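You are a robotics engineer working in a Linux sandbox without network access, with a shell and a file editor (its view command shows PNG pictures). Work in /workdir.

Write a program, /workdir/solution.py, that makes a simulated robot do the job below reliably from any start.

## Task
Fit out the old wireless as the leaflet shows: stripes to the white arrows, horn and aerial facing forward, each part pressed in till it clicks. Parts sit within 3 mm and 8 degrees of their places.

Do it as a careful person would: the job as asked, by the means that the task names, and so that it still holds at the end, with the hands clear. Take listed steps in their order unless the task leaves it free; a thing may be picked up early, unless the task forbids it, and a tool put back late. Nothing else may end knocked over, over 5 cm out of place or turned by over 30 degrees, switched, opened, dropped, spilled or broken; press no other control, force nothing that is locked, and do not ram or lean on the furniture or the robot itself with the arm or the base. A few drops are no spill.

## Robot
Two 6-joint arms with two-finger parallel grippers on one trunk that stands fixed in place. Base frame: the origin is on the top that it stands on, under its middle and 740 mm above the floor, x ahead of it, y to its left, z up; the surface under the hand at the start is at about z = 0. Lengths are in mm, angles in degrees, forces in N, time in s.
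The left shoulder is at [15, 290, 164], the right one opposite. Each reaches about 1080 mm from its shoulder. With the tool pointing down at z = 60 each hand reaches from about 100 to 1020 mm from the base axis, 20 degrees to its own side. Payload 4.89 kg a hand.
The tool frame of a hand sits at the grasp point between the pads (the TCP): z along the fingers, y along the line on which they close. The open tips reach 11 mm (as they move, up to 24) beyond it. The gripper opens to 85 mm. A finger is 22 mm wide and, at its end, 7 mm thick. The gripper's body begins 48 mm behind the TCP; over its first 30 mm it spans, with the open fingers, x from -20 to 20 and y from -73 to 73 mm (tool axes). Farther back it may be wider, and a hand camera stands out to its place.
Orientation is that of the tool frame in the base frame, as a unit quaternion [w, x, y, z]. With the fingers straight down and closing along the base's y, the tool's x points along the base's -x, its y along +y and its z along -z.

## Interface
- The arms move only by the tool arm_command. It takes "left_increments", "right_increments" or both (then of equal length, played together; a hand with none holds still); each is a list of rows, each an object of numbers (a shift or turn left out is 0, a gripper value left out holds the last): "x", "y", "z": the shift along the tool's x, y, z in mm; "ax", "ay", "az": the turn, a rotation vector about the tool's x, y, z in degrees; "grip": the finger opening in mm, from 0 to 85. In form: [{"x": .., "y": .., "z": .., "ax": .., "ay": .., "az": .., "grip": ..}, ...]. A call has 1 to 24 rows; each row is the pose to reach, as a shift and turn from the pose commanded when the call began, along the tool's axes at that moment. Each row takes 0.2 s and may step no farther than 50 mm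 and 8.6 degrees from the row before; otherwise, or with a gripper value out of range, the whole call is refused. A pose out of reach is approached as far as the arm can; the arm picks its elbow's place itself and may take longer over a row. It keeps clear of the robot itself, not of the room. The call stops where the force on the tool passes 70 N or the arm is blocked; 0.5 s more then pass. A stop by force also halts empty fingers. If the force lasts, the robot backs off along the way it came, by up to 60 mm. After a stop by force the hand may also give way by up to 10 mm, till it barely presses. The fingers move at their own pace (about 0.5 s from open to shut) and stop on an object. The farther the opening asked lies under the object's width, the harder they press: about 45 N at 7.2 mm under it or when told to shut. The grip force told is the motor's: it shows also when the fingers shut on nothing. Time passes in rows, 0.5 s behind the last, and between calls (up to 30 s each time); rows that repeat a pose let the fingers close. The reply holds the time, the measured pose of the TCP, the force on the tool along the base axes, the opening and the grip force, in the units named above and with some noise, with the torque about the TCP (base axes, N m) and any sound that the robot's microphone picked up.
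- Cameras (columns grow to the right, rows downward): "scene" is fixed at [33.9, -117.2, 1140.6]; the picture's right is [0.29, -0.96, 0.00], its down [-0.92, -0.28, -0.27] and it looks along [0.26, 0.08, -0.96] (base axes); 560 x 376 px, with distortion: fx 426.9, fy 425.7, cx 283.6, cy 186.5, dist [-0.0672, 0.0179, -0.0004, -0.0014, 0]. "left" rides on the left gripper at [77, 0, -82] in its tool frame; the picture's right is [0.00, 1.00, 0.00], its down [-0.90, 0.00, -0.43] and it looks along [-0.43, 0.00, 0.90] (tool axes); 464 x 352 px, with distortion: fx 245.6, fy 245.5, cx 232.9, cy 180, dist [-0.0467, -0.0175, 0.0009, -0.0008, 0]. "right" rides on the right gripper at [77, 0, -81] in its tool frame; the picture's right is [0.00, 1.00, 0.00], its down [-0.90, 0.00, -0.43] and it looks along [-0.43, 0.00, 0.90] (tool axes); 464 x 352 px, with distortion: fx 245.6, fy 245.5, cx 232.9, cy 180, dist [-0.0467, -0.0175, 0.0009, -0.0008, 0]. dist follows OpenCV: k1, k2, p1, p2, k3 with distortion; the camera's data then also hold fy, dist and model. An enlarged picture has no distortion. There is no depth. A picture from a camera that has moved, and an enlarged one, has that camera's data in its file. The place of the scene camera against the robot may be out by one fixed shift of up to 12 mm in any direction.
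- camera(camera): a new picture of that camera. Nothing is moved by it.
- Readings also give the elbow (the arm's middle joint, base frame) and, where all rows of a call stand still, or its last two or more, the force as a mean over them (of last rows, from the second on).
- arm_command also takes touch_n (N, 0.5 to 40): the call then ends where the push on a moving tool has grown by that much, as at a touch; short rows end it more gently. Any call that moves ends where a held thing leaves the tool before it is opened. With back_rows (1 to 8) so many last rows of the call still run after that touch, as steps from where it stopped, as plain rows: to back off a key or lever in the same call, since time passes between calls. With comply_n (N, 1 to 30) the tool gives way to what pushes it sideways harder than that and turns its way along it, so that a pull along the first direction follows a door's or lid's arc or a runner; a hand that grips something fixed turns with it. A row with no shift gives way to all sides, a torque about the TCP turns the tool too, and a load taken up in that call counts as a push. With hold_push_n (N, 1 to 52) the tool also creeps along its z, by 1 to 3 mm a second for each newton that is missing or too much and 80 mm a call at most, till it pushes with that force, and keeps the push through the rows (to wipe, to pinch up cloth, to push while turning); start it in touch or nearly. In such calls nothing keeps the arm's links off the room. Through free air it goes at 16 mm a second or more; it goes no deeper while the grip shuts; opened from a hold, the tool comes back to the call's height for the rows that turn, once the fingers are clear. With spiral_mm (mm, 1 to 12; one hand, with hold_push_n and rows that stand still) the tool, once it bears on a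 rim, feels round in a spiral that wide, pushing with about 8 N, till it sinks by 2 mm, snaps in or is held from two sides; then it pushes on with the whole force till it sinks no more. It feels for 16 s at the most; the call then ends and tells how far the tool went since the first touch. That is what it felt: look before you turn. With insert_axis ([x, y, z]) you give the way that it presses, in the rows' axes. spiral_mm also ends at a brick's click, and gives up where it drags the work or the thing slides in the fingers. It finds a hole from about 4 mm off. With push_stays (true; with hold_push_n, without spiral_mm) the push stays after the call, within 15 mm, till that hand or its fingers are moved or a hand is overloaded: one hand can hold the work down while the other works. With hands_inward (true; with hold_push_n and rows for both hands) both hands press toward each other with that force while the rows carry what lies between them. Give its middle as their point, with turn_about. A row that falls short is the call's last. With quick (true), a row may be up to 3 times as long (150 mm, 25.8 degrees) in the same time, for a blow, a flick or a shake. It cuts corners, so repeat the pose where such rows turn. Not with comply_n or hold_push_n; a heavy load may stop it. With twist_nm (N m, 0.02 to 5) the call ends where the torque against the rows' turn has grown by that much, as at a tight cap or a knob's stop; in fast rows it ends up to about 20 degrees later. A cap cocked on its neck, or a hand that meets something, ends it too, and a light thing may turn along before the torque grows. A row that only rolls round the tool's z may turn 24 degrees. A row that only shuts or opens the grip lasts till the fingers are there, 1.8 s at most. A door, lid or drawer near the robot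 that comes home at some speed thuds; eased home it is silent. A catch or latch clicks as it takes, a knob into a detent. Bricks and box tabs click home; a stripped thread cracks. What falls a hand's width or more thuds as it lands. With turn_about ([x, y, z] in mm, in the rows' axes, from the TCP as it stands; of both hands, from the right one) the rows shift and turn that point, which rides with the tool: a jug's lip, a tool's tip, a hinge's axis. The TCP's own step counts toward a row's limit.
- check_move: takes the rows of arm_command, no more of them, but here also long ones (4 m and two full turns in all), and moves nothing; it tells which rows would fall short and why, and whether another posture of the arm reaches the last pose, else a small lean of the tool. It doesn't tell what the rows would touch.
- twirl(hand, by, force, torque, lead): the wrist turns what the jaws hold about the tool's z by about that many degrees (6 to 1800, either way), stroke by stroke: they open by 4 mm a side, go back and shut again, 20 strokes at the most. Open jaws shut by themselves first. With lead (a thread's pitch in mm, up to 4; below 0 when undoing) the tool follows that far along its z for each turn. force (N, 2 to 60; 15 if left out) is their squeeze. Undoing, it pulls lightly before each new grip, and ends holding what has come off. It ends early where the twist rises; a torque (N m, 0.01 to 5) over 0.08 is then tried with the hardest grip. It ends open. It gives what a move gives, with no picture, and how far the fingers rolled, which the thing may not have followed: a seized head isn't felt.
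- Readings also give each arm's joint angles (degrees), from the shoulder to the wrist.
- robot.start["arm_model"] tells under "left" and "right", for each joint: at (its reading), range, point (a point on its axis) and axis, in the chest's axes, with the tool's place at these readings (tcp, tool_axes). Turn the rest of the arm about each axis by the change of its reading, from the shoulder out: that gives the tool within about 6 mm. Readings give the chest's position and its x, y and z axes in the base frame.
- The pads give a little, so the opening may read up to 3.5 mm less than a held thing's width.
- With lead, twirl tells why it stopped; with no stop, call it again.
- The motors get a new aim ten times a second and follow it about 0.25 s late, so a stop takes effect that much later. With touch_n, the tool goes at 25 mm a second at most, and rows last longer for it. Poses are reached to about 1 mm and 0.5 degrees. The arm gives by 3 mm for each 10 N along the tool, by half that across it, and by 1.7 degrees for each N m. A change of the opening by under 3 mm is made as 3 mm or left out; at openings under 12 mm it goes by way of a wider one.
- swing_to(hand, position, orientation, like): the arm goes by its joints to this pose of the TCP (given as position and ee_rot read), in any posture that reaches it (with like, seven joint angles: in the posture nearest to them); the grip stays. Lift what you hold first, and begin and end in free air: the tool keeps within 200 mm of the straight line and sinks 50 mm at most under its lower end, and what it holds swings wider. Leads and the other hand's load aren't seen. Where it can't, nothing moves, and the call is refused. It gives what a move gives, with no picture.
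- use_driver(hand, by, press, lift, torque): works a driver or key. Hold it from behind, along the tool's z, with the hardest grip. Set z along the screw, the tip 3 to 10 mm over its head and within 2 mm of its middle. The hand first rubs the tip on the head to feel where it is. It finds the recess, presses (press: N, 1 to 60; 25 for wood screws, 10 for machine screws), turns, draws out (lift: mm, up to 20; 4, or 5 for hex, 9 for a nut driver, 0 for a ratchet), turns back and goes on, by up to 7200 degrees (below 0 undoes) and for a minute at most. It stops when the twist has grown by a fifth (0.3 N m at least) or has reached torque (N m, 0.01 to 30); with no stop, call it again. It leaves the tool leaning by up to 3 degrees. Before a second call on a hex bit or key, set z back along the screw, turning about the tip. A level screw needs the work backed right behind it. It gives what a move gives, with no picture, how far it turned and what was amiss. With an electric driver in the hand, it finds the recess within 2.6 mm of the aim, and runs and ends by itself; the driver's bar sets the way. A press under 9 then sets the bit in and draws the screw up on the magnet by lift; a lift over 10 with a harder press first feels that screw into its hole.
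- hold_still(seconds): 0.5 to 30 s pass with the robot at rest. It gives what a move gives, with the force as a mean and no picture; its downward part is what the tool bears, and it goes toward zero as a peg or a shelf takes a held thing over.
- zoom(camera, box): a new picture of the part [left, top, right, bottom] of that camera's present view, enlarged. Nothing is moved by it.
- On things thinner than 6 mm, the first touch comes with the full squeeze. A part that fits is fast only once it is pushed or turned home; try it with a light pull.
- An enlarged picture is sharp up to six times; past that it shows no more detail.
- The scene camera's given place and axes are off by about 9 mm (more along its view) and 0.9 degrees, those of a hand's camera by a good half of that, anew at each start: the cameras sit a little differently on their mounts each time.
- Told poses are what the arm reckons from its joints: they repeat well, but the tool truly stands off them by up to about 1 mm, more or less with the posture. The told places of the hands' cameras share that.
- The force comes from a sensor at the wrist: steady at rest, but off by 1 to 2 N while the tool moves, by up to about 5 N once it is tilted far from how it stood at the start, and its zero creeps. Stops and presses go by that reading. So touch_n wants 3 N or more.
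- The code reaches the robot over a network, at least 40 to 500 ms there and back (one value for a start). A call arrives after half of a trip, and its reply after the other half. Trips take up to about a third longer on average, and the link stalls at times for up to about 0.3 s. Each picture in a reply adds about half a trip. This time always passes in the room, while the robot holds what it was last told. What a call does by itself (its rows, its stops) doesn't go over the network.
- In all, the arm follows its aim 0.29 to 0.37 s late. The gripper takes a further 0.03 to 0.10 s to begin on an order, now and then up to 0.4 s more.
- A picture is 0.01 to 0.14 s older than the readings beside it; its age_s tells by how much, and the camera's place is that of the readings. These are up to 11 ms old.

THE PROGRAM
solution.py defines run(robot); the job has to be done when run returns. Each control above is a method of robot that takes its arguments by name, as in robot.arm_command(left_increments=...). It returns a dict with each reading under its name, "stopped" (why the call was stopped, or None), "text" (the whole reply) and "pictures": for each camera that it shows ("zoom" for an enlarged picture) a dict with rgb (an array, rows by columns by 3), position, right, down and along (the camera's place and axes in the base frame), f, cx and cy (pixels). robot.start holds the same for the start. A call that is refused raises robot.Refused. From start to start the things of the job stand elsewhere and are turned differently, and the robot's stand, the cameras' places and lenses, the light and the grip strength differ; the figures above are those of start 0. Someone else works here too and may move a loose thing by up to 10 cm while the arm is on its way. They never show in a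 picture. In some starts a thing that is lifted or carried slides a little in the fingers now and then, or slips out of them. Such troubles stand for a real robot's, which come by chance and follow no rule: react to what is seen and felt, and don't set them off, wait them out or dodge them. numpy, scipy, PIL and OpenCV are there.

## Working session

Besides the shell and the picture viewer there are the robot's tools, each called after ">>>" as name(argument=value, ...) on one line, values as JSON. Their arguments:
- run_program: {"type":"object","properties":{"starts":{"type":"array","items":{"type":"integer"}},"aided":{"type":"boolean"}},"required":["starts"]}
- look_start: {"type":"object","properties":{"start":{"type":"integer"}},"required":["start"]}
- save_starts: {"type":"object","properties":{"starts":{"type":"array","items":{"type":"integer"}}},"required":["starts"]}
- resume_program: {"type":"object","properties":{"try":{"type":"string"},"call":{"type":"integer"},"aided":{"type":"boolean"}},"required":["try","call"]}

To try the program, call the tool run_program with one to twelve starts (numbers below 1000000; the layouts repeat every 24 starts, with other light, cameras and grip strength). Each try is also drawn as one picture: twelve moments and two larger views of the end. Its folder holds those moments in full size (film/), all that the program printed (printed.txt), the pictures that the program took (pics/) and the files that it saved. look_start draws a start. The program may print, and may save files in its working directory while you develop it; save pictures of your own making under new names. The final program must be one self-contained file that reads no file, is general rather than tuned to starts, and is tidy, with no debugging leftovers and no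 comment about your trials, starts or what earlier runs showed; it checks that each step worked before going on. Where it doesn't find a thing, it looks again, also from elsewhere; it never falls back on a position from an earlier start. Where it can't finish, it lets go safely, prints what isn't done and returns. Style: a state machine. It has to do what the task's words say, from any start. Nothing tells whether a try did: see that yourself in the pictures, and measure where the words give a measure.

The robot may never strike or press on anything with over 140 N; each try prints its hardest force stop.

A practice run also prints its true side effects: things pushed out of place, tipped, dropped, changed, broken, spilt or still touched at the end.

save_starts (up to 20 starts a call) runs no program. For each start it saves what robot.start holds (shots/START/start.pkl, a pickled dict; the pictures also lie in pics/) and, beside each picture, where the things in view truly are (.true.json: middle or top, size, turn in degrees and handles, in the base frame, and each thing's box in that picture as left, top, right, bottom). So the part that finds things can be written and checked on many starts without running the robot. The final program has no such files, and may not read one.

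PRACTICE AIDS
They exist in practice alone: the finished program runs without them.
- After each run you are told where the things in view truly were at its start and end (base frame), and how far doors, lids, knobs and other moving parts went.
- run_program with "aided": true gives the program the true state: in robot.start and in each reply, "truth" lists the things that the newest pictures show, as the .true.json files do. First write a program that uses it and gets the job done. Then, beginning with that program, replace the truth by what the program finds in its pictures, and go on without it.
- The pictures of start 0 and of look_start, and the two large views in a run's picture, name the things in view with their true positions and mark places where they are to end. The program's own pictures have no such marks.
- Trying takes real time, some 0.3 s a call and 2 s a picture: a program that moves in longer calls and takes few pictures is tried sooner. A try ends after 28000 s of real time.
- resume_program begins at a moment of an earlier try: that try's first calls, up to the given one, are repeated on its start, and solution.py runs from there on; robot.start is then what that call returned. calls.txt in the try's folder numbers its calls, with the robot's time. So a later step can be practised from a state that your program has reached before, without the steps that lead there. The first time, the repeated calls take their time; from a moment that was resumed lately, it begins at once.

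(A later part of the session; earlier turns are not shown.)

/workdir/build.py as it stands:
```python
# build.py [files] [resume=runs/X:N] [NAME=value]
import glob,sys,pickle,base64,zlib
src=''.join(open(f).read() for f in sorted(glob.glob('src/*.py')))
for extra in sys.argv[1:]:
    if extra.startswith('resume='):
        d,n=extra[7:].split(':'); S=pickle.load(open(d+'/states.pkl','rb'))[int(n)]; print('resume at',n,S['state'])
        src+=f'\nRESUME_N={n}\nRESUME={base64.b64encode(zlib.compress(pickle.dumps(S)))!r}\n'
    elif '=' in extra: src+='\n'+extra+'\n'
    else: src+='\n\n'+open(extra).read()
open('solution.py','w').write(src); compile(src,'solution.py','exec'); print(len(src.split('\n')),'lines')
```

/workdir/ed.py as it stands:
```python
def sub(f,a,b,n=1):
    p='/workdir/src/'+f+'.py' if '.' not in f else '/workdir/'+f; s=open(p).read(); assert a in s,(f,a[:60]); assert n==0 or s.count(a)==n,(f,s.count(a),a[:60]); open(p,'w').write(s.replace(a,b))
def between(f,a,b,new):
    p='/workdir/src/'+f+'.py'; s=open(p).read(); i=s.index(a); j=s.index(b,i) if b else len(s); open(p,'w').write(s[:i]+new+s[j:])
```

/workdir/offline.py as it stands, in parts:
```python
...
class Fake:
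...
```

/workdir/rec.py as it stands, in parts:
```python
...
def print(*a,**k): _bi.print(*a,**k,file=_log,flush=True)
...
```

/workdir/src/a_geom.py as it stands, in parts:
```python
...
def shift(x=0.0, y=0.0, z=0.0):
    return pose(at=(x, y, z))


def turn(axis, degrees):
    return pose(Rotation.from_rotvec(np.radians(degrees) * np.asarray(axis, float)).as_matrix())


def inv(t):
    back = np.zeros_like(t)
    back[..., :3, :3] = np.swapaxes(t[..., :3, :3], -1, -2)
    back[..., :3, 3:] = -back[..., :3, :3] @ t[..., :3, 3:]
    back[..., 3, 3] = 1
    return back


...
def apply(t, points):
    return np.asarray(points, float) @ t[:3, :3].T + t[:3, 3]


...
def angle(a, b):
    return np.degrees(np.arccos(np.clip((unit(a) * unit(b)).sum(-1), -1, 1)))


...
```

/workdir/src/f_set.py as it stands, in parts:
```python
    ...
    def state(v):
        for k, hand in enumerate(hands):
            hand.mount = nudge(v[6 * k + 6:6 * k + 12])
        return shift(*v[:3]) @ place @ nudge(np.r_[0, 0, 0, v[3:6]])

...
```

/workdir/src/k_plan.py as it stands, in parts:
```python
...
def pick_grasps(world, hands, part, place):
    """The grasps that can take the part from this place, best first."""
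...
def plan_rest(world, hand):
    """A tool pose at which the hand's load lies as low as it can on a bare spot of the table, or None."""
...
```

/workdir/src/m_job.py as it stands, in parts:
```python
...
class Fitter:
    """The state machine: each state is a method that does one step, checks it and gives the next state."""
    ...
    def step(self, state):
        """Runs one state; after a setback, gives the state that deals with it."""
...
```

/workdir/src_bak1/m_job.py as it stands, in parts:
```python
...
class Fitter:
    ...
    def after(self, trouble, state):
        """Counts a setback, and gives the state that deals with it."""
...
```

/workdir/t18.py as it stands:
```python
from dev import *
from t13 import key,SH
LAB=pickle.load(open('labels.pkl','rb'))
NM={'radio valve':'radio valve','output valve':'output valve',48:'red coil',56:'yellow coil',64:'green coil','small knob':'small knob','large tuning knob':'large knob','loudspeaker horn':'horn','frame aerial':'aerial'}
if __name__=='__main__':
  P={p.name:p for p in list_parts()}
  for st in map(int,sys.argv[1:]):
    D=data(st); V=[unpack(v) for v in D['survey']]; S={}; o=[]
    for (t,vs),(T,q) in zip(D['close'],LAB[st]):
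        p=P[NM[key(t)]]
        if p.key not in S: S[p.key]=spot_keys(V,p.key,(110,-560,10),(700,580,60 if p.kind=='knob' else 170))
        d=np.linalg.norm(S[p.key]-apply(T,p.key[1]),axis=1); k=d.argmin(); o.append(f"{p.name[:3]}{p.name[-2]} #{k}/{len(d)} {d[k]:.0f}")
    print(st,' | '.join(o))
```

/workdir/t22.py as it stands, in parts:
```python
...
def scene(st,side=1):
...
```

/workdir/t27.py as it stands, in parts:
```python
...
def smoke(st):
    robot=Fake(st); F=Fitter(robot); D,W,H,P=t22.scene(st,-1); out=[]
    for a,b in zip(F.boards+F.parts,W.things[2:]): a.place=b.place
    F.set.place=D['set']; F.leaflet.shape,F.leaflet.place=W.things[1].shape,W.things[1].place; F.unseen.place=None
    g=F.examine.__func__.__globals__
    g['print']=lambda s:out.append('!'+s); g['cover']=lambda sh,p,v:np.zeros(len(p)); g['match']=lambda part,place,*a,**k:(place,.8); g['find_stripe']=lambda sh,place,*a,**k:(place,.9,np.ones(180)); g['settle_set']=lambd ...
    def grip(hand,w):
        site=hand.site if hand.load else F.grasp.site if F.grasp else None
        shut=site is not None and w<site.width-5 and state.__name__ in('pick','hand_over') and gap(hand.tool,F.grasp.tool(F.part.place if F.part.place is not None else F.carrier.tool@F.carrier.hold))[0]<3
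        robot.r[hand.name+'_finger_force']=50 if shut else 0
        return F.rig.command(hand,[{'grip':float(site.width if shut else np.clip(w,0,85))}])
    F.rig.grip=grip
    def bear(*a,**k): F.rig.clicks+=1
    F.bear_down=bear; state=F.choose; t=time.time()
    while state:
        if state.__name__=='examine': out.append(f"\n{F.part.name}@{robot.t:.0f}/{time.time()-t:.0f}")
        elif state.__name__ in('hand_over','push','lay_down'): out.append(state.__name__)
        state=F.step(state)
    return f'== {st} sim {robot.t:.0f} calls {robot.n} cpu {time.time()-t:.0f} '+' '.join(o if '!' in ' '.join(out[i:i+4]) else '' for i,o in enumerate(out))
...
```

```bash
            sights = unit(cameras[:, :3, 3] - middle)
            across = np.min([np.linalg.norm(np.cross(sights, unit(view.eye - middle)), axis=1) for view in views], 0)
            value = 3 * across + 2 * np.minimum(np.abs(sights @ hand.tool[:3, 1]), 0.75) - 1.5 * np.abs(sights @ place[:3, 2])
            return value - front * (part.kind == "valve") * sights @ place[:3, 1]

        view = self.view_of(part, place, [hand.other], worth)
        seen = self.set_in(self.rig.look(hand.other))
        if seen is not None:
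            view.correct(self.set.place @ inv(seen))
        return view

    def track(self, hand, views):
        """Measures how the load sits in the hand; gives how sure that is.

        Only two views or more can tell that it has slid or swung between the fingers."""
        part, guess, others = hand.load, hand.tool @ hand.hold, self.world.standing()
        pivot = hand.tool @ shift(*apply(hand.hold, hand.site.at))

        def refit(start, sway=(4, 0.8, 4, 4, 8, 4)):
            return match(part, start, views, others, (5, 3, 2, 1.5), sway=sway, about=pivot, wobbles=[view.wobble(hand) for view in views])

        if len(views) == 1:
            place, quality = refit(guess, (2, 0.6, 2, 2, 3, 2))
        else:
            place, quality = refit(guess)
            slips = pivot @ SLIPS @ inv(pivot) @ guess
            for slip in slips[np.argsort(-cover(part.shape, slips, views))[:16:4]]:
                other, better = refit(slip)
                if better > quality + 0.04:
                    place, quality = other, better
        self.stripe = 0.0
        if quality > LIKELY:
            if part.kind == "valve" and part.front_known:
                turned, self.stripe, seen = find_stripe(part.shape, place, views, others, 30)
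                self.stripe *= seen[0] > 0.2
                place = turned if self.stripe > CLEAR_STRIPE else place
            hand.hold = inv(hand.tool) @ place
        return quality
EOF
cat > src/m_job.py <<'EOF'


# ---------------------------------------------------------------- the job

SETBACKS = 9
STEPS_A_PART = 160
AWKWARD = 7.5
ENTERED = 9.3
PRESS_N = 52.0


class Fitter:
    """The state machine: each state is a method that does one step, checks it and gives the next state."""

    def __init__(self, robot):
        self.parts, self.boards, self.cloths = list_parts(), list_boards(), Cloths()
        self.set = Thing("set", set_shape())
        self.leaflet = Thing("leaflet", leaflet_shape(620), np.eye(4))
        self.unseen = Thing("unseen", unseen_shape(212), np.eye(4), opaque=False)
        self.world = World([self.set, self.leaflet, self.unseen, *self.boards, *self.parts, self.cloths])
        self.rig = Rig(robot, self.world)
        self.sight = Sight(self.rig, self.set)
        self.part = self.grasp = self.meeting = self.stirred = None
        self.setbacks, self.steps, self.shunned = 0, 0, []

    def run(self):
        state = self.find_set
        while state:
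            state = self.step(state)

    def step(self, state):
        """Runs one state; after a setback, gives the state that deals with it."""
        self.steps += 1
        try:
            following = state()
        except (Setback, self.rig.robot.Refused) as trouble:
            print(f"{self.part.name if self.part else 'The wireless'}: {trouble}")
            (self.part or self).setbacks += 1
            following = {self.give_up: self.finish, self.finish: self.report}.get(state, self.recover if self.part else state)
        worn_out = (self.part or self).setbacks > SETBACKS or self.steps > STEPS_A_PART
        return self.give_up if worn_out and following not in (self.release, self.finish, self.report, None) else following

    @property
    def carrier(self):
        return next((hand for hand in self.rig.hands if hand.load), None)

    def seats(self):
        """The poses in which the part may sit in the first of its sockets that is free."""
        taken = [part.seat for part in self.parts if part.seat is not None]
        free = [seat for seat in self.part.seats if all(gap(seat, other)[0] > 5 for other in taken)]
        return [self.set.place @ seat for seat in free if gap(seat, free[0])[0] < 5]

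    def seat(self):
        return min(self.seats(), key=lambda seat: gap(seat, self.grasp.seat)[1])

    def map_cloths(self, views):
        self.cloths.update(views, self.parts, [self.set, self.leaflet, *self.boards])

    # -- finding

    def find_set(self):
        self.set.place = calibrate(self.rig, locate_set(self.rig))
        return self.survey

    def survey(self):
        """Finds the boards, then the tall parts, and then the others."""
        views = self.sight.sweep(CELLS)
        search_boards(views, self.boards, self.world)
        if any(board.place is None for board in self.boards):
            raise Setback("a board is not to be seen")
        self.leaflet.shape, self.leaflet.place = leaflet_shape(245), shift(y=self.boards[1].place[1, 3])
        self.map_cloths(views)
        for kinds, top in ((("horn", "aerial"), 212), (("coil", "valve", "knob"), 112)):
            self.unseen.shape = unseen_shape(top)
            for count in (6, 16):
                missing = [part for kind in kinds for part in self.parts if part.kind == kind and part.place is None]
                if missing and count > 6:
                    views += self.sight.sweep(CELLS, 1, 320)
                for part in sorted(missing, key=lambda part: part.name == "radio valve"):
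                    self.sight.find(part, views, count=count)
        self.map_cloths(views)
        self.unseen.place = None
        return self.choose

    def choose(self):
        """Takes up a part of the leaflet's first open step."""
        open_parts = [part for part in self.parts if part.seat is None]
        if not open_parts:
            self.part = None
            return self.finish
        step = [part for part in open_parts if part.step == open_parts[0].step]
        self.part = min(step, key=lambda part: part.setbacks + (part.place is None))
        if self.stirred is not None:
            return self.review
        return self.seek if self.part.place is None else self.examine

    def review(self):
        """Looks again at what lies round a spot where things may have been stirred."""
        point, self.stirred = self.stirred, None
        views = self.sight.sweep_round(point)
        for part in self.parts:
            if part.seat is None and part.place is not None and np.linalg.norm((part.middle - point)[:2]) < 130:
                place, quality = match(part, part.place, views, self.world.standing([part]), (6, 3.5, 2.5))
                if quality > SURE:
                    part.place = place
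                else:
                    self.sight.find(part, views, part.middle[:2] - 120, part.middle[:2] + 120)
        self.map_cloths(views)
        return self.choose

    def seek(self):
        """Looks for the part where it was last, and then all over the table."""
        part, sight = self.part, self.sight
        if not any(sight.find_near(part, point) for point in part.traces[::-1][:2]):
            views = sight.sweep(CELLS + FAR_CELLS)
            search_boards(views, self.boards, self.world)
            if not sight.find(part, views, top=130.0, count=16):
                part.setbacks += 2
                raise Setback("it is not to be seen")
        return self.examine

    def examine(self):
        """Measures the part from close by and plans how to take it."""
        part = self.part
        place, quality = self.sight.study(part, part.place)
        if quality < PROBABLE:
            part.lose()
            return self.seek
        if part.kind == "valve":
            place = self.sight.seek_stripe(part, place, self.sight.close_views, self.rig.hands)
        part.place = place
        if part.setbacks > 3:
            self.cloths.place = None
        self.grasp = plan_pick(self.world, self.rig.hands, part, place, self.seats(), self.shunned)
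        return self.pick if self.grasp and (self.grasp.cost < AWKWARD or part.setbacks > 1) else self.push

    # -- taking

    def push(self):
        """Pushes a part that is hemmed in out into the open."""
        plan = plan_push(self.world, self.rig.hands, self.part, self.cloths)
        if not plan:
            if self.grasp:
                return self.pick
            raise Setback("the fingers have no room round it")
        hand, begin, end = plan
        self.rig.grip(hand, 0)
        self.rig.travel(hand, shift(z=STANDOFF) @ begin, [begin, end])
        self.last_look(hand)
        self.stirred = self.part.middle
        stop = self.rig.glide(hand, begin, 5, touch_n=6) or self.rig.glide(hand, end, 4, touch_n=8)
        if not stop or gap(hand.tool, begin)[0] > 10:
            self.part.place = shift(*(hand.tool[:3, 3] - begin[:3, 3]) * (0.8, 0.8, 0)) @ self.part.place
        self.rig.glide(hand, blend(hand.tool, begin, 0.1), 4, touch_n=10)
        self.rig.glide(hand, shift(z=STANDOFF) @ hand.tool, 8, touch_n=15)
        raise Setback("it had to be pushed clear first")

    def last_look(self, hand):
        """Makes sure, with the camera of the hand that is about to touch it, that the part still lies there."""
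        part, others = self.part, self.world.standing([self.part])
        views = [self.sight.own_view(hand, part, part.place), *self.sight.close_views]
        place, _ = match(part, part.place, views, others, (4, 2.5, 1.5), wobbles=[0.1] + [0.9 if v.hand is hand else 1.6 for v in views[1:]])
        if match(part, place, views[:1], others, (2,))[1] < LIKELY or np.linalg.norm(apply(place, part.shape.middle) - part.middle) > 5:
            raise Setback("it is no longer where it was")
        part.place = place

    def close_on(self, grasp, place):
        """Brings the open hand round the part at this place and shuts it; gives how the part then sits in it."""
        hand, site = grasp.hand, grasp.site
        goal = grasp.tool(place)
        self.rig.glide(hand, grasp.tool(place, 42), 6, touch_n=8)
        self.rig.glide(hand, goal, 5, touch_n=7)
        if gap(hand.tool, goal)[0] < 2.8:
            self.rig.grip(hand, site.width - 14)
            if self.rig.holds(hand, site):
                hold = inv(hand.tool) @ place
                return shift(y=-apply(hold, site.at)[1]) @ hold
            self.rig.grip(hand, grasp.opening)
        self.shunned.append(goal)
        self.rig.glide(hand, hand.tool @ shift(*grasp.way * STANDOFF), 6, touch_n=20)
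        raise Setback("the fingers did not get hold of it")

    def pick(self):
        part, grasp, hand = self.part, self.grasp, self.grasp.hand
        goal = grasp.tool(part.place)
        self.rig.grip(hand, grasp.opening)
        self.rig.travel(hand, grasp.tool(part.place, STANDOFF), [goal, shift(z=STANDOFF) @ goal])
        self.last_look(hand)
        self.stirred = part.middle
        hand.hold = self.close_on(grasp, part.place)
        hand.load, hand.site = part, grasp.site
        part.lose()
        stop = self.rig.glide(hand, shift(z=STANDOFF) @ hand.tool, 6, touch_n=40)
        self.rig.check_load(hand)
        if stop:
            raise Setback("it does not come free")
        self.stirred = None
        return self.inspect

    def inspect(self):
        """Sees whether the part sits in the hand as it should."""
        hand, part = self.carrier, self.part
        quality = self.sight.track(hand, [self.sight.own_view(hand, part, hand.tool @ hand.hold)])
        return self.decide if quality > PROBABLE and part.front_known else self.scrutinise

    def scrutinise(self):
        """Holds the part out, and measures it with both cameras."""
        hand, part, sight = self.carrier, self.part, self.sight
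        self.hold_out(hand)
        views = [sight.own_view(hand, part, hand.tool @ hand.hold)]
        views.append(sight.side_view(hand, views))
        if sight.track(hand, views) < PROBABLE:
            views.append(sight.side_view(hand, views))
            if sight.track(hand, views) < LIKELY:
                return self.lay_down
        if not part.front_known:
            hand.hold = inv(hand.tool) @ sight.seek_stripe(part, hand.tool @ hand.hold, views, [hand.other])
        return self.decide

    def hold_out(self, hand):
        """Holds the load over the middle of the table, with its front where the other camera can see it."""
        tools = MEETINGS[(MEETINGS[:, 2, 3] < 310) & (MEETINGS[:, 2, 2] < -0.3)]
        q, ok = hand.arm.joints(tools)
        costs = np.abs(q - hand.q) @ JOINT_MM / 600 + (tools @ hand.hold)[:, :3, 1] @ unit(Z - hand.other.arm.side * Y) + 9 * ~ok
        best = np.argsort(costs)[:60]
        for k in best[self.world.clearance(hand, q[best], hand.other.arm.column()) > TRAVEL_GAP][:1]:
            self.rig.travel(hand, tools[k])

    def decide(self):
        """Settles which hand sets the part in."""
        hand = self.carrier
        self.grasp, self.meeting = plan_carry(self.world, self.part, Grasp(hand, hand.site, hand.hold), self.seats())
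        if not self.grasp:
            return self.lay_down
        return self.carry if self.grasp.hand is hand else self.hand_over

    def hand_over(self):
        part, giver, grasp, taker = self.part, self.carrier, self.grasp, self.grasp.hand
        planned = giver.hold
        self.rig.grip(taker, grasp.opening)
        self.rig.travel(giver, self.meeting @ inv(planned), [self.meeting @ inv(planned) @ shift(z=-STANDOFF)])
        self.rig.travel(taker, grasp.tool(giver.tool @ planned, STANDOFF + 15))
        views = [self.sight.own_view(hand, part, giver.tool @ planned) for hand in (giver, taker)]
        if self.sight.track(giver, views) < LIKELY:
            raise Setback("it cannot be made out in the hand")
        place = match(part, giver.tool @ giver.hold, views, (), (4, 2.5, 1.5), sway=(3, 3, 3, 0.3, 0.3, 0.01), wobbles=(2.0, 0.15))[0]
        far, wide = gap(giver.hold @ inv(grasp.hold), planned @ inv(grasp.hold))
        if far > 12 or wide > 12 or (far > 1.5 and not crossings(part, Grasp(giver, giver.site, giver.hold), [grasp])):
            return self.decide
        hold = self.close_on(grasp, place)
        taker.load, taker.site, taker.hold, giver.load = part, grasp.site, hold, None
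        self.rig.grip(giver, giver.site.width + 9)
        self.rig.glide(giver, giver.tool @ shift(z=-STANDOFF - 15), 7, touch_n=15)
        self.rig.check_load(taker)
        return self.inspect

    # -- setting in

    def hover(self, hand, height=HOVER):
        return shift(z=self.part.plunge + height) @ self.seat() @ inv(hand.hold)

    def carry(self):
        """Brings the part over its socket, by way of a look at the set from higher up."""
        hand = self.carrier
        q, ok = hand.arm.joints(self.hover(hand, 100))
        if gap(hand.tool, self.hover(hand))[0] > 60:
            if ok[0] and self.world.clearance(hand, q, hand.other.arm.column())[0] > 5:
                self.rig.travel(hand, self.hover(hand, 100), [self.hover(hand)])
            if not self.sight.follow_set(hand):
                self.sight.relocate_set()
            if not np.less(gap(self.seat(), self.grasp.seat), (8, 5)).all():
                return self.decide
        self.rig.travel(hand, self.hover(hand), [self.seat() @ inv(hand.hold)])
        return self.align

    def align(self):
        """Measures the part against the set's marks as it hangs over its socket."""
        hand, part, sight = self.carrier, self.part, self.sight
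        own_marks = sight.follow_set(hand)
        views = [sight.own_view(hand, part, hand.tool @ hand.hold)]
        for front in (0.7, 4.0):
            views.append(sight.side_view(hand, views, front))
            quality = sight.track(hand, views)
            striped = part.kind != "valve" or sight.stripe > CLEAR_STRIPE
            if quality > PROBABLE and striped:
                break
        self.rig.check_load(hand)
        part.front_known = striped
        if quality < LIKELY or not striped:
            raise Setback("it cannot be made out in the hand")
        if not own_marks and not any(view.corrected for view in views):
            sight.relocate_set()
        return self.press if np.less(gap(hand.tool, self.hover(hand)), (6, 6)).all() else self.decide

    def height(self, hand):
        """How far the load is above its seat."""
        return (hand.tool @ hand.hold)[2, 3] - self.seat()[2, 3]

    def bear_down(self, hand, newtons, rows, **options):
        """Presses the load down along its socket."""
        self.rig.command(hand, rows, hold_push_n=newtons, insert_axis=(-hand.tool[2, :3]).tolist(), **options)

    def press(self):
        """Lowers the part into its socket and presses till it clicks."""
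        hand, part = self.carrier, self.part
        home = self.seat() @ inv(hand.hold)
        self.rig.make_way(hand, hand.arm.joints(np.array([home, home @ shift(*self.grasp.way * STANDOFF)]))[0])
        self.rig.glide(hand, shift(z=part.plunge + 5) @ home, 4, touch_n=8)
        self.rig.clicks = 0
        self.rig.glide(hand, shift(z=-1) @ home, 3, touch_n=5)
        if self.height(hand) > part.plunge + 6:
            raise Setback("something is in its way")
        if self.height(hand) > ENTERED:
            self.bear_down(hand, 25.0, [{}] * 3, spiral_mm=4.0)
        if not self.rig.clicks and self.height(hand) < ENTERED:
            self.bear_down(hand, PRESS_N, [{}] * 8)
        if not self.rig.clicks:
            raise Setback("it did not click home")
        return self.release

    def release(self):
        hand, part = self.carrier, self.part
        part.place = self.seat()
        part.seat, hand.load = inv(self.set.place) @ part.place, None
        self.rig.grip(hand, hand.site.width + RELEASE)
        self.rig.glide(hand, hand.tool @ shift(*self.grasp.way * STANDOFF), 6, touch_n=20)
        return self.check

    def check(self):
        """Makes sure that the part has stayed in its socket."""
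        part, hand = self.part, self.grasp.hand

        def seated(place):
            return np.linalg.norm(apply(place, part.shape.middle) - part.middle) < 4 and gap(place, part.place)[1] < 8

        views = [self.sight.own_view(hand, part, part.place)]
        place, quality = match(part, part.place, views, self.world.standing([part]), (3, 1.5), sway=(2, 2, 2, 2, 2, 0.01 if part.kind == "valve" else 10))
        if quality < PROBABLE or not seated(place):
            place, quality = self.sight.study(part, part.place)
            if quality < LIKELY or (quality > SURE and not seated(place)):
                part.seat, part.place = None, place
                raise Setback("it does not sit right in its socket")
        self.steps = 0
        return self.choose

    # -- setbacks and the end

    def recover(self):
        """Draws the hands clear, and goes on with the part that is held or else afresh."""
        self.rig.wait()
        hand = self.carrier
        if hand and not (hand.squeeze > 8 and hand.width > 3):
            self.part.traces.append(apply(hand.tool @ hand.hold, self.part.shape.middle))
            hand.load = hand = None
        for each in self.rig.hands:
            if self.world.clearance(each, each.q, each.other.arm.column())[0] < 8:
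                self.rig.glide(each, shift(z=35) @ each.tool, 6, touch_n=40)
        if hand:
            return self.scrutinise if self.rig.holds(hand, hand.site) else self.lay_down
        return self.choose

    def put_down(self, hand):
        """Lays the hand's load on a bare spot of the table."""
        part, goal = hand.load, plan_rest(self.world, hand)
        if goal is None:
            raise Setback("there is no room to lay it down")
        hand.site = Site(hand.site.at, hand.site.axis, hand.width + 1)
        self.rig.travel(hand, shift(z=STANDOFF) @ goal, [goal])
        self.rig.glide(hand, goal, 4, touch_n=4)
        part.place, hand.load = hand.tool @ hand.hold, None
        self.rig.grip(hand, hand.width + 12)
        self.rig.glide(hand, shift(z=STANDOFF) @ hand.tool, 6, touch_n=20)

    def lay_down(self):
        self.put_down(self.carrier)
        raise Setback("it had to be laid down to be taken anew")

    def give_up(self):
        if self.carrier:
            self.put_down(self.carrier)
        return self.finish

    def finish(self):
        for hand in self.rig.hands:
            self.rig.send_to_rest(hand, hand.other.balls()[None])
        return self.report

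    def report(self):
        missing = [part.name for part in self.parts if part.seat is None]
        print("Not fitted: " + ", ".join(missing) if missing else "The wireless is fitted out.")


def run(robot):
    Fitter(robot).run()
EOF
cat > /tmp/e2.py <<'EOF'
from ed import *
sub('e_find','''        board.place = fits[k][k][0] if fits[k][k][1] > 0.3 else None''','''        board.place = fits[k][k][0] if fits[k][k][1] > 0.3 else board.place''')
sub('rec.py','''def _(old,s,view):
    b=s.set.place; r=old(s,view);''','''def _(old,s,hand):
    b=s.set.place; r=old(s,hand);''')
sub('rec.py','''            try: state=state()
            except (Setback,REC.Refused) as e:
                print('!! ',end=''); state=F.after(e,state)
''','''            state=F.step(state)
''')
sub('rec.py',"if nm in('choose','decide','survey','recover','inspect')","if nm in('choose','decide','survey','recover','inspect','scrutinise')")
sub('rec.py',"part=F.part and F.parts.index(F.part),stripe=F.sight.stripe)","part=F.part and F.parts.index(F.part),stripe=F.sight.stripe,cloth=np.packbits(F.cloths.filled),cloth_at=F.cloths.shape and F.cloths.shape.points.astype(np.int16),known=[p.front_known for p in F.parts])")
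sub('rec.py',"        if 'RESUME_HOOK'","        _more(F,S)\n        if 'RESUME_HOOK'")
sub('rec.py',"def run(robot):","""def _more(F,S):
    if S.get('cloth_at') is not None:
        F.cloths.filled=np.unpackbits(S['cloth'])[:F.cloths.filled.size].reshape(F.cloths.filled.shape)>0; F.cloths.shape=Heap(S['cloth_at'].astype(float),5.0)
    else: F.cloths.place=None
    for p,k in zip(F.parts,S.get('known',[])): p.front_known=k
def run(robot):""")
sub('ev.py',"    F.part=None if S['part']","""    if S.get('cloth_at') is not None: F.cloths.shape=Heap(S['cloth_at'].astype(float),5.0)
    for p,k in zip(F.parts,S.get('known',[])): p.front_known=k
    F.part=None if S['part']""")
sub('rec.py',"def _state(F):","""@_wrap(Sight,'relocate_set')
def _(old,s):
    b=s.set.place; old(s); d=inv(b)@s.set.place; print(f'   [{REC.n}] relocate set',d[:3,3])
_match=match
def match(part,place,views,*a,**k):
    r=_match(part,place,views,*a,**k)
    if part.seat is not None and len(views)==1: _event('check',part,views,place,*r); print(f'   [{REC.n}] check q{r[1]:.2f}',_d(place,r[0],part),_true(part,place))
    return r
def _state(F):""")
sub('build.py',"base64.b64encode(pickle.dumps(S))","base64.b64encode(zlib.compress(pickle.dumps(S)))")
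sub('build.py',"import glob,sys,pickle,base64","import glob,sys,pickle,base64,zlib")
sub('rec.py',"_pk.loads(_b64.b64decode(RESUME))","_pk.loads(__import__('zlib').decompress(_b64.b64decode(RESUME)))")
EOF
python /tmp/e2.py; python build.py rec.py; cat t27.py; cat offline.py; cat dev.py
```

```text
2348 lines
# offline smoke test of the state machine with perception replaced by labels
from offline import *
import t22
def smoke(st):
    robot=Fake(st); F=Fitter(robot); D,W,H,P=t22.scene(st,-1); out=[]
    for a,b in zip(F.boards+F.parts,W.things[2:]): a.place=b.place
    F.set.place=D['set']; F.leaflet.shape,F.leaflet.place=W.things[1].shape,W.things[1].place; F.unseen.place=None
    g=F.examine.__func__.__globals__
    g['match']=lambda part,place,*a,**k:(place,.8); g['find_stripe']=lambda sh,place,*a,**k:(place,.9,np.ones(180)); g['settle_set']=lambda v,p,*a,**k:(p,[np.zeros((9,3))])
    def grip(hand,w):
        site=hand.site if hand.load else F.grasp.site if F.grasp else None
        shut=site is not None and w<site.width-5 and state.__name__ in('pick','hand_over') and gap(hand.tool,F.grasp.tool(F.part.place if F.part.place is not None else F.carrier.tool@F.carrier.hold))[0]<3
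        robot.r[hand.name+'_finger_force']=50 if shut else 0
        return F.rig.command(hand,[{'grip':float(site.width if shut else np.clip(w,0,85))}])
    F.rig.grip=grip
    def bear(*a,**k): F.rig.clicks+=1
    F.bear_down=bear; state=F.choose; t=time.time()
    while state:
        if state.__name__=='examine': out.append(f"\n{F.part.name}@{robot.t:.0f}/{time.time()-t:.0f}")
        elif state.__name__ in('hand_over','push','lay_down'): out.append(state.__name__)
        try: state=state()
        except Setback as e: out.append(f'!{state.__name__}:{e}'); state=F.after(e,state)
    return f'== {st} sim {robot.t:.0f} calls {robot.n} cpu {time.time()-t:.0f} '+' '.join(o if '!' in ' '.join(out[i:i+4]) else '' for i,o in enumerate(out))
if __name__=='__main__':
    from multiprocessing import Pool
    for r in Pool(2).imap(smoke,list(map(int,sys.argv[1:]))): print(r,flush=True)
# kinematic stand-in for the robot: blank pictures, exact moves
from dev import *
class Fake:
    class Refused(Exception): pass
    def __init__(s,st):
        s.start=pickle.load(open(f'shots/{st}/start.pkl','rb')); s.r=dict(s.start); s.r['pictures']={}; s.h={n:Hand(n,s.start) for n in('left','right')}; s.t=0;s.n=0
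        for h in s.h.values(): h.read(s.start)
    def reply(s):
        for n,h in s.h.items():
            x,y,z,w=Rotation.from_matrix(h.tool[:3,:3]).as_quat(); s.r[n+'_ee_rot']=[w,x,y,z]; s.r[n+'_position']=list(h.tool[:3,3]); s.r[n+'_joint angles']=list(np.insert(h.arm.joints(h.tool)[0][0],2,0)); s.r[n+'_width']=h.width
        s.r['time_s']=s.t; s.n+=1; return dict(s.r)
    def arm_command(s,**kw):
        for n,h in s.h.items():
            rows=kw.get(n+'_increments')
            if not rows: continue
            assert len(rows)<=24; P=[np.eye(4)]+[nudge(np.array([r.get(k,0) for k in('x','y','z','ax','ay','az')])*[1,1,1,*[np.pi/180]*3]) for r in rows]
            for a,b in zip(P,P[1:]): g=gap(a,b); assert g[0]<50 and g[1]<8.6,g
            h.tool=h.tool@P[-1]; h.width=rows[-1].get('grip',h.width); s.t+=.2*len(rows)+.8
        return s.reply()
    def hold_still(s,seconds): s.t+=seconds; return s.reply()
    def camera(s,camera):
        T=s.h[camera].tool@CAMERA; return dict(pictures={camera:dict(s.start['pictures'][camera],position=T[:3,3],along=T[:3,2],down=T[:3,1])})
    def zoom(s,camera,box): assert min(box)>=0 and box[2]<=464 and box[3]<=352,box; return dict(pictures={'zoom':s.camera(camera)['pictures'][camera]})
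if __name__=='__main__':
  for st in(1,6):
    robot=Fake(st); world=World([]); rig=Rig(robot,world)
    world.things+=[Thing('unseen',Shape([block('other',(120,520),(-560,560),(0,212))],8.0),np.eye(4)),Thing('leaflet',leaflet_shape(620),np.eye(4))]
    c=np.array([310,20,72.]); t=time.time()
    v=rig.seek_view(rig.hands,c,290,380,overhead([],c),core=120); print(v.hand.name,v.eye,robot.t,time.time()-t)
    for h in rig.hands:
        vs=[]
        for k in range(6):
            t=time.time(); vs.append(rig.seek_view([h],c,150,290,novelty(vs,c),core=110)); v=vs[-1]; print(h.name,v.eye,h.q.round(),apply(inv(v.place),c).round(),round(robot.t),round(time.time()-t,1))
    for hand in rig.hands:
        s=-hand.arm.side; cells=[np.array([x,s*y,25.]) for x,y in((240,240),(440,220),(440,430),(240,430))]
        V=[[] for c in cells]
        for k in range(2):
            for c,vs in list(zip(cells,V))[::1-2*k]:
                t=time.time(); vs.append(rig.seek_view(rig.hands,c,150,380,overhead(vs,c),core=100)); v=vs[-1]; print(v.hand.name,c,v.eye,round(robot.t),round(time.time()-t,1))
import glob,pickle,sys,os,time
HERE=os.path.dirname(os.path.abspath(__file__))
for _f in sorted(glob.glob(HERE+'/src/*.py')): exec(compile(open(_f).read(),_f,'exec'))
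from mont import mont
np.set_printoptions(suppress=True,precision=2,linewidth=160)
def draw(view,things,scale=2,crop=None,colour=(0,255,0),blockers=()):
    im=cv2.resize(view.rgb,None,fx=scale,fy=scale,interpolation=cv2.INTER_CUBIC); all_=[]
    for shape,place in things:
        o=outline(view,shape,place,blockers); uv=view.pixels(o[0])
        for u in (uv+.5)*scale-.5: cv2.circle(im,tuple(np.rint(u).astype(int).tolist()),1,colour,-1)
        all_.append(view.pixels(apply(place,shape.corners)))
    if crop:
        a=np.concatenate(all_)*scale; c=(a.min(0)+a.max(0))/2; r=(a.max(0)-a.min(0)).max()*.58
        M=np.float32([[crop/2/r,0,-(c[0]-r)*crop/2/r],[0,crop/2/r,-(c[1]-r)*crop/2/r]]); im=cv2.warpAffine(im,M,(crop,crop),flags=cv2.INTER_LINEAR)
    return im
def calls(folder):
    out=[]
    with open(folder+'/calls.pkl','rb') as f:
        while True:
            try: out.append(pickle.load(f))
            except EOFError: return out
from types import SimpleNamespace as NS
def decode(p): return dict(p,rgb=cv2.imdecode(np.frombuffer(p['rgb'],np.uint8),1))
def unpack(d):
    T=d['place']; return View(dict(rgb=d['rgb'],f=d['f'],cx=d['centre'][0]+.5,cy=d['centre'][1]+.5,along=T[:3,2],down=T[:3,1],position=T[:3,3]),NS(name=d['hand'],mount=np.eye(4),gains=d['gains']),d['robot'])
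def data(st):
    f=glob.glob(HERE+f'/runs/00[78]_start{st}')[0]; D=pickle.load(open(f+'/data.pkl','rb'))
    if 'gains' not in D:
        C=[(kw['camera'],decode(list(r['pictures'].values())[0])) for n,kw,r in calls(f) if n in('zoom','camera')][1:13]
        D['gains']={h:white_balance([View(p,NS(mount=np.eye(4),gains=np.ones(3,np.float32)),np.zeros((0,4))) for c,p in C if c==h][:5],D['set']) for h in('left','right')}
        for v in D['survey']+[v for t,vs in D['close'] for v in vs]: v['gains']=D['gains'][v['hand']]
        pickle.dump(D,open(f+'/data.pkl','wb'))
    return D
```

```bash
cd /workdir && export OMP_NUM_THREADS=1 OPENBLAS_NUM_THREADS=1 && python - <<'EOF'
from ed import *
sub('t27.py','''        try: state=state()
        except Setback as e: out.append(f'!{state.__name__}:{e}'); state=F.after(e,state)
''','''        state=F.step(state)
''')
sub('t27.py',"g['match']=","g['print']=lambda s:out.append('!'+s); g['cover']=lambda sh,p,v:np.zeros(len(p)); g['match']=")
EOF
timeout 550 python t27.py 1 5 2>&1 | tail -40
```

```text
== 1 sim 699 calls 250 cpu 66              
small knob@544/54 
horn@597/55 
aerial@650/65 !The wireless is fitted out.
== 5 sim 774 calls 272 cpu 83               
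horn@638/76 hand_over 
aerial@712/81 !The wireless is fitted out.
```

```bash
cd /workdir && export OMP_NUM_THREADS=1 OPENBLAS_NUM_THREADS=1 && cat > t33.py <<'EOF'
from offline import *
import t22
st=1
robot=Fake(st); F=Fitter(robot); D,W,H,P=t22.scene(st,-1)
for a,b in zip(F.boards+F.parts,W.things[2:]): a.place=b.place
F.set.place=D['set']; F.leaflet.shape,F.leaflet.place=W.things[1].shape,W.things[1].place; F.unseen.place=None
for part in F.parts[2:]:
    F.part=part; picks=pick_grasps(F.world,F.rig.hands,part,part.place); old=part.place; part.place=None
    for g in picks[:200:120]:
        for sw in (0,40):
            h=g.hand; h.load,h.site=part,g.site; pv=shift(*apply(g.hold,g.site.at)); h.hold=pv@turn(Y,sw)@inv(pv)@g.hold; t=time.time(); T=plan_rest(F.world,h)
            if T is None: print(part.name,sw,None); continue
            p=T@h.hold; print(part.name,part.sites.index(g.site),sw,h.name,T[:3,3].round(),'lean',round(angle(-T[:3,2],Z)),'up',p[2,:3].round(1),'low',apply(p,part.shape.corners)[:,2].min().round(1),round(time.time()-t,1)); h.load=None
    part.place=old
EOF
python t33.py
```

```text
radio valve 0 0 right [493.   1.  34.] lean 5 up [-1.   0.   0.1] low 0.0 1.5
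radio valve 0 40 right [510.  -2.  31.] lean 35 up [-1.   0.   0.1] low -0.0 0.1
radio valve 0 0 left [502.  -3.  31.] lean 35 up [-1.   0.1  0.1] low -0.0 0.1
radio valve 0 40 left [506.  -2.  29.] lean 50 up [-0.9  0.  -0.3] low 0.0 0.1
output valve 0 0 right [493.   1.  31.] lean 5 up [-1.   0.   0.1] low 0.0 0.1
output valve 0 40 right [510.  -4.  29.] lean 35 up [-1.   0.   0.1] low -0.0 0.1
output valve 2 0 right [492.  12.  30.] lean 20 up [-1.  -0.1  0.1] low -0.0 0.1
output valve 2 40 right [510. -13.  27.] lean 50 up [-1.   0.   0.2] low 1.3 0.1
red coil 1 0 left [504.  -8.  27.] lean 0 up [0. 1. 0.] low 0.0 0.1
red coil 1 40 left [515.  -2.  23.] lean 40 up [ 0.  1. -0.] low -0.0 0.1
yellow coil 0 0 left [537.  -0.  39.] lean 55 up [-0.9 -0.   0.3] low -0.0 0.8
yellow coil 0 40 left [524.   8.  33.] lean 55 up [-0.6 -0.8  0.2] low 0.5 0.2
yellow coil 0 0 left [542.  -5.  39.] lean 55 up [-0.7 -0.6  0.2] low 0.0 0.4
yellow coil 0 40 left [491.  11.  35.] lean 55 up [-0.5 -0.8  0.2] low -0.0 0.2
green coil 0 0 left [538.  10.  45.] lean 60 up [ 0.2 -0.9  0.5] low 0.0 0.8
green coil 0 40 left [533.  11.  39.] lean 50 up [-0.7 -0.7  0.2] low -0.0 0.7
green coil 0 0 right [507.  -6.  47.] lean 55 up [ 0.1 -0.8  0.6] low 0.0 1.6
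green coil 0 40 right [493. -10.  34.] lean 50 up [ 0.7 -0.7  0.2] low -0.0 0.1
large knob 0 0 left [481. -30.  31.] lean 5 up [-0. -0.  1.] low -0.0 0.2
large knob 0 40 left [490. -24.  27.] lean 45 up [-0. -0.  1.] low 0.0 0.2
large knob 0 0 left [480. -30.  34.] lean 0 up [-0. -0.  1.] low -0.0 0.2
large knob 0 40 left [491. -24.  29.] lean 40 up [ 0. -0.  1.] low 0.0 0.2
small knob 0 0 left [480.   0.  30.] lean 0 up [-0.  0.  1.] low -0.0 0.2
small knob 0 40 left [489.   5.  27.] lean 40 up [-0. -0.  1.] low -0.0 0.2
small knob 0 0 left [479.  -1.  34.] lean 5 up [-0.  0.  1.] low 0.0 0.2
small knob 0 40 left [485.   8.  32.] lean 30 up [ 0. -0.  1.] low 0.0 0.2
small knob 0 0 left [481.   1.  31.] lean 5 up [ 0. -0.  1.] low -0.0 0.2
small knob 0 40 left [490.   6.  26.] lean 45 up [ 0. -0.  1.] low 0.0 0.2
small knob 0 0 left [484.   7.  28.] lean 30 up [0. 0. 1.] low 0.0 0.2
small knob 0 40 left [490. -24.  29.] lean 50 up [-0.1 -0.3  0.9] low 0.0 0.2
horn 1 0 right [560.   1.  62.] lean 10 up [-0.   1.  -0.1] low 0.0 0.1
horn 1 40 right [571.  15.  60.] lean 50 up [-0.  1. -0.] low -0.0 0.1
horn 1 0 right [559.  43.  68.] lean 40 up [-0.  1. -0.] low -0.0 0.1
horn 1 40 right [584.  38.  42.] lean 55 up [-0.6 -0.5 -0.6] low 0.0 0.3
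aerial 0 0 right [571. 110.  60.] lean 65 up [1.  0.  0.3] low -0.0 0.5
aerial 0 40 right [583.  87.  45.] lean 60 up [-0.6 -0.7  0.2] low 0.0 0.1
aerial 0 0 left [529.  13.  52.] lean 55 up [-0.7 -0.7  0.2] low -0.0 0.1
aerial 0 40 left [565.  65.  44.] lean 55 up [-0.6 -0.8  0.1] low 0.0 0.1
```

```bash
cd /workdir && python build.py rec.py
```

```text
2348 lines
```

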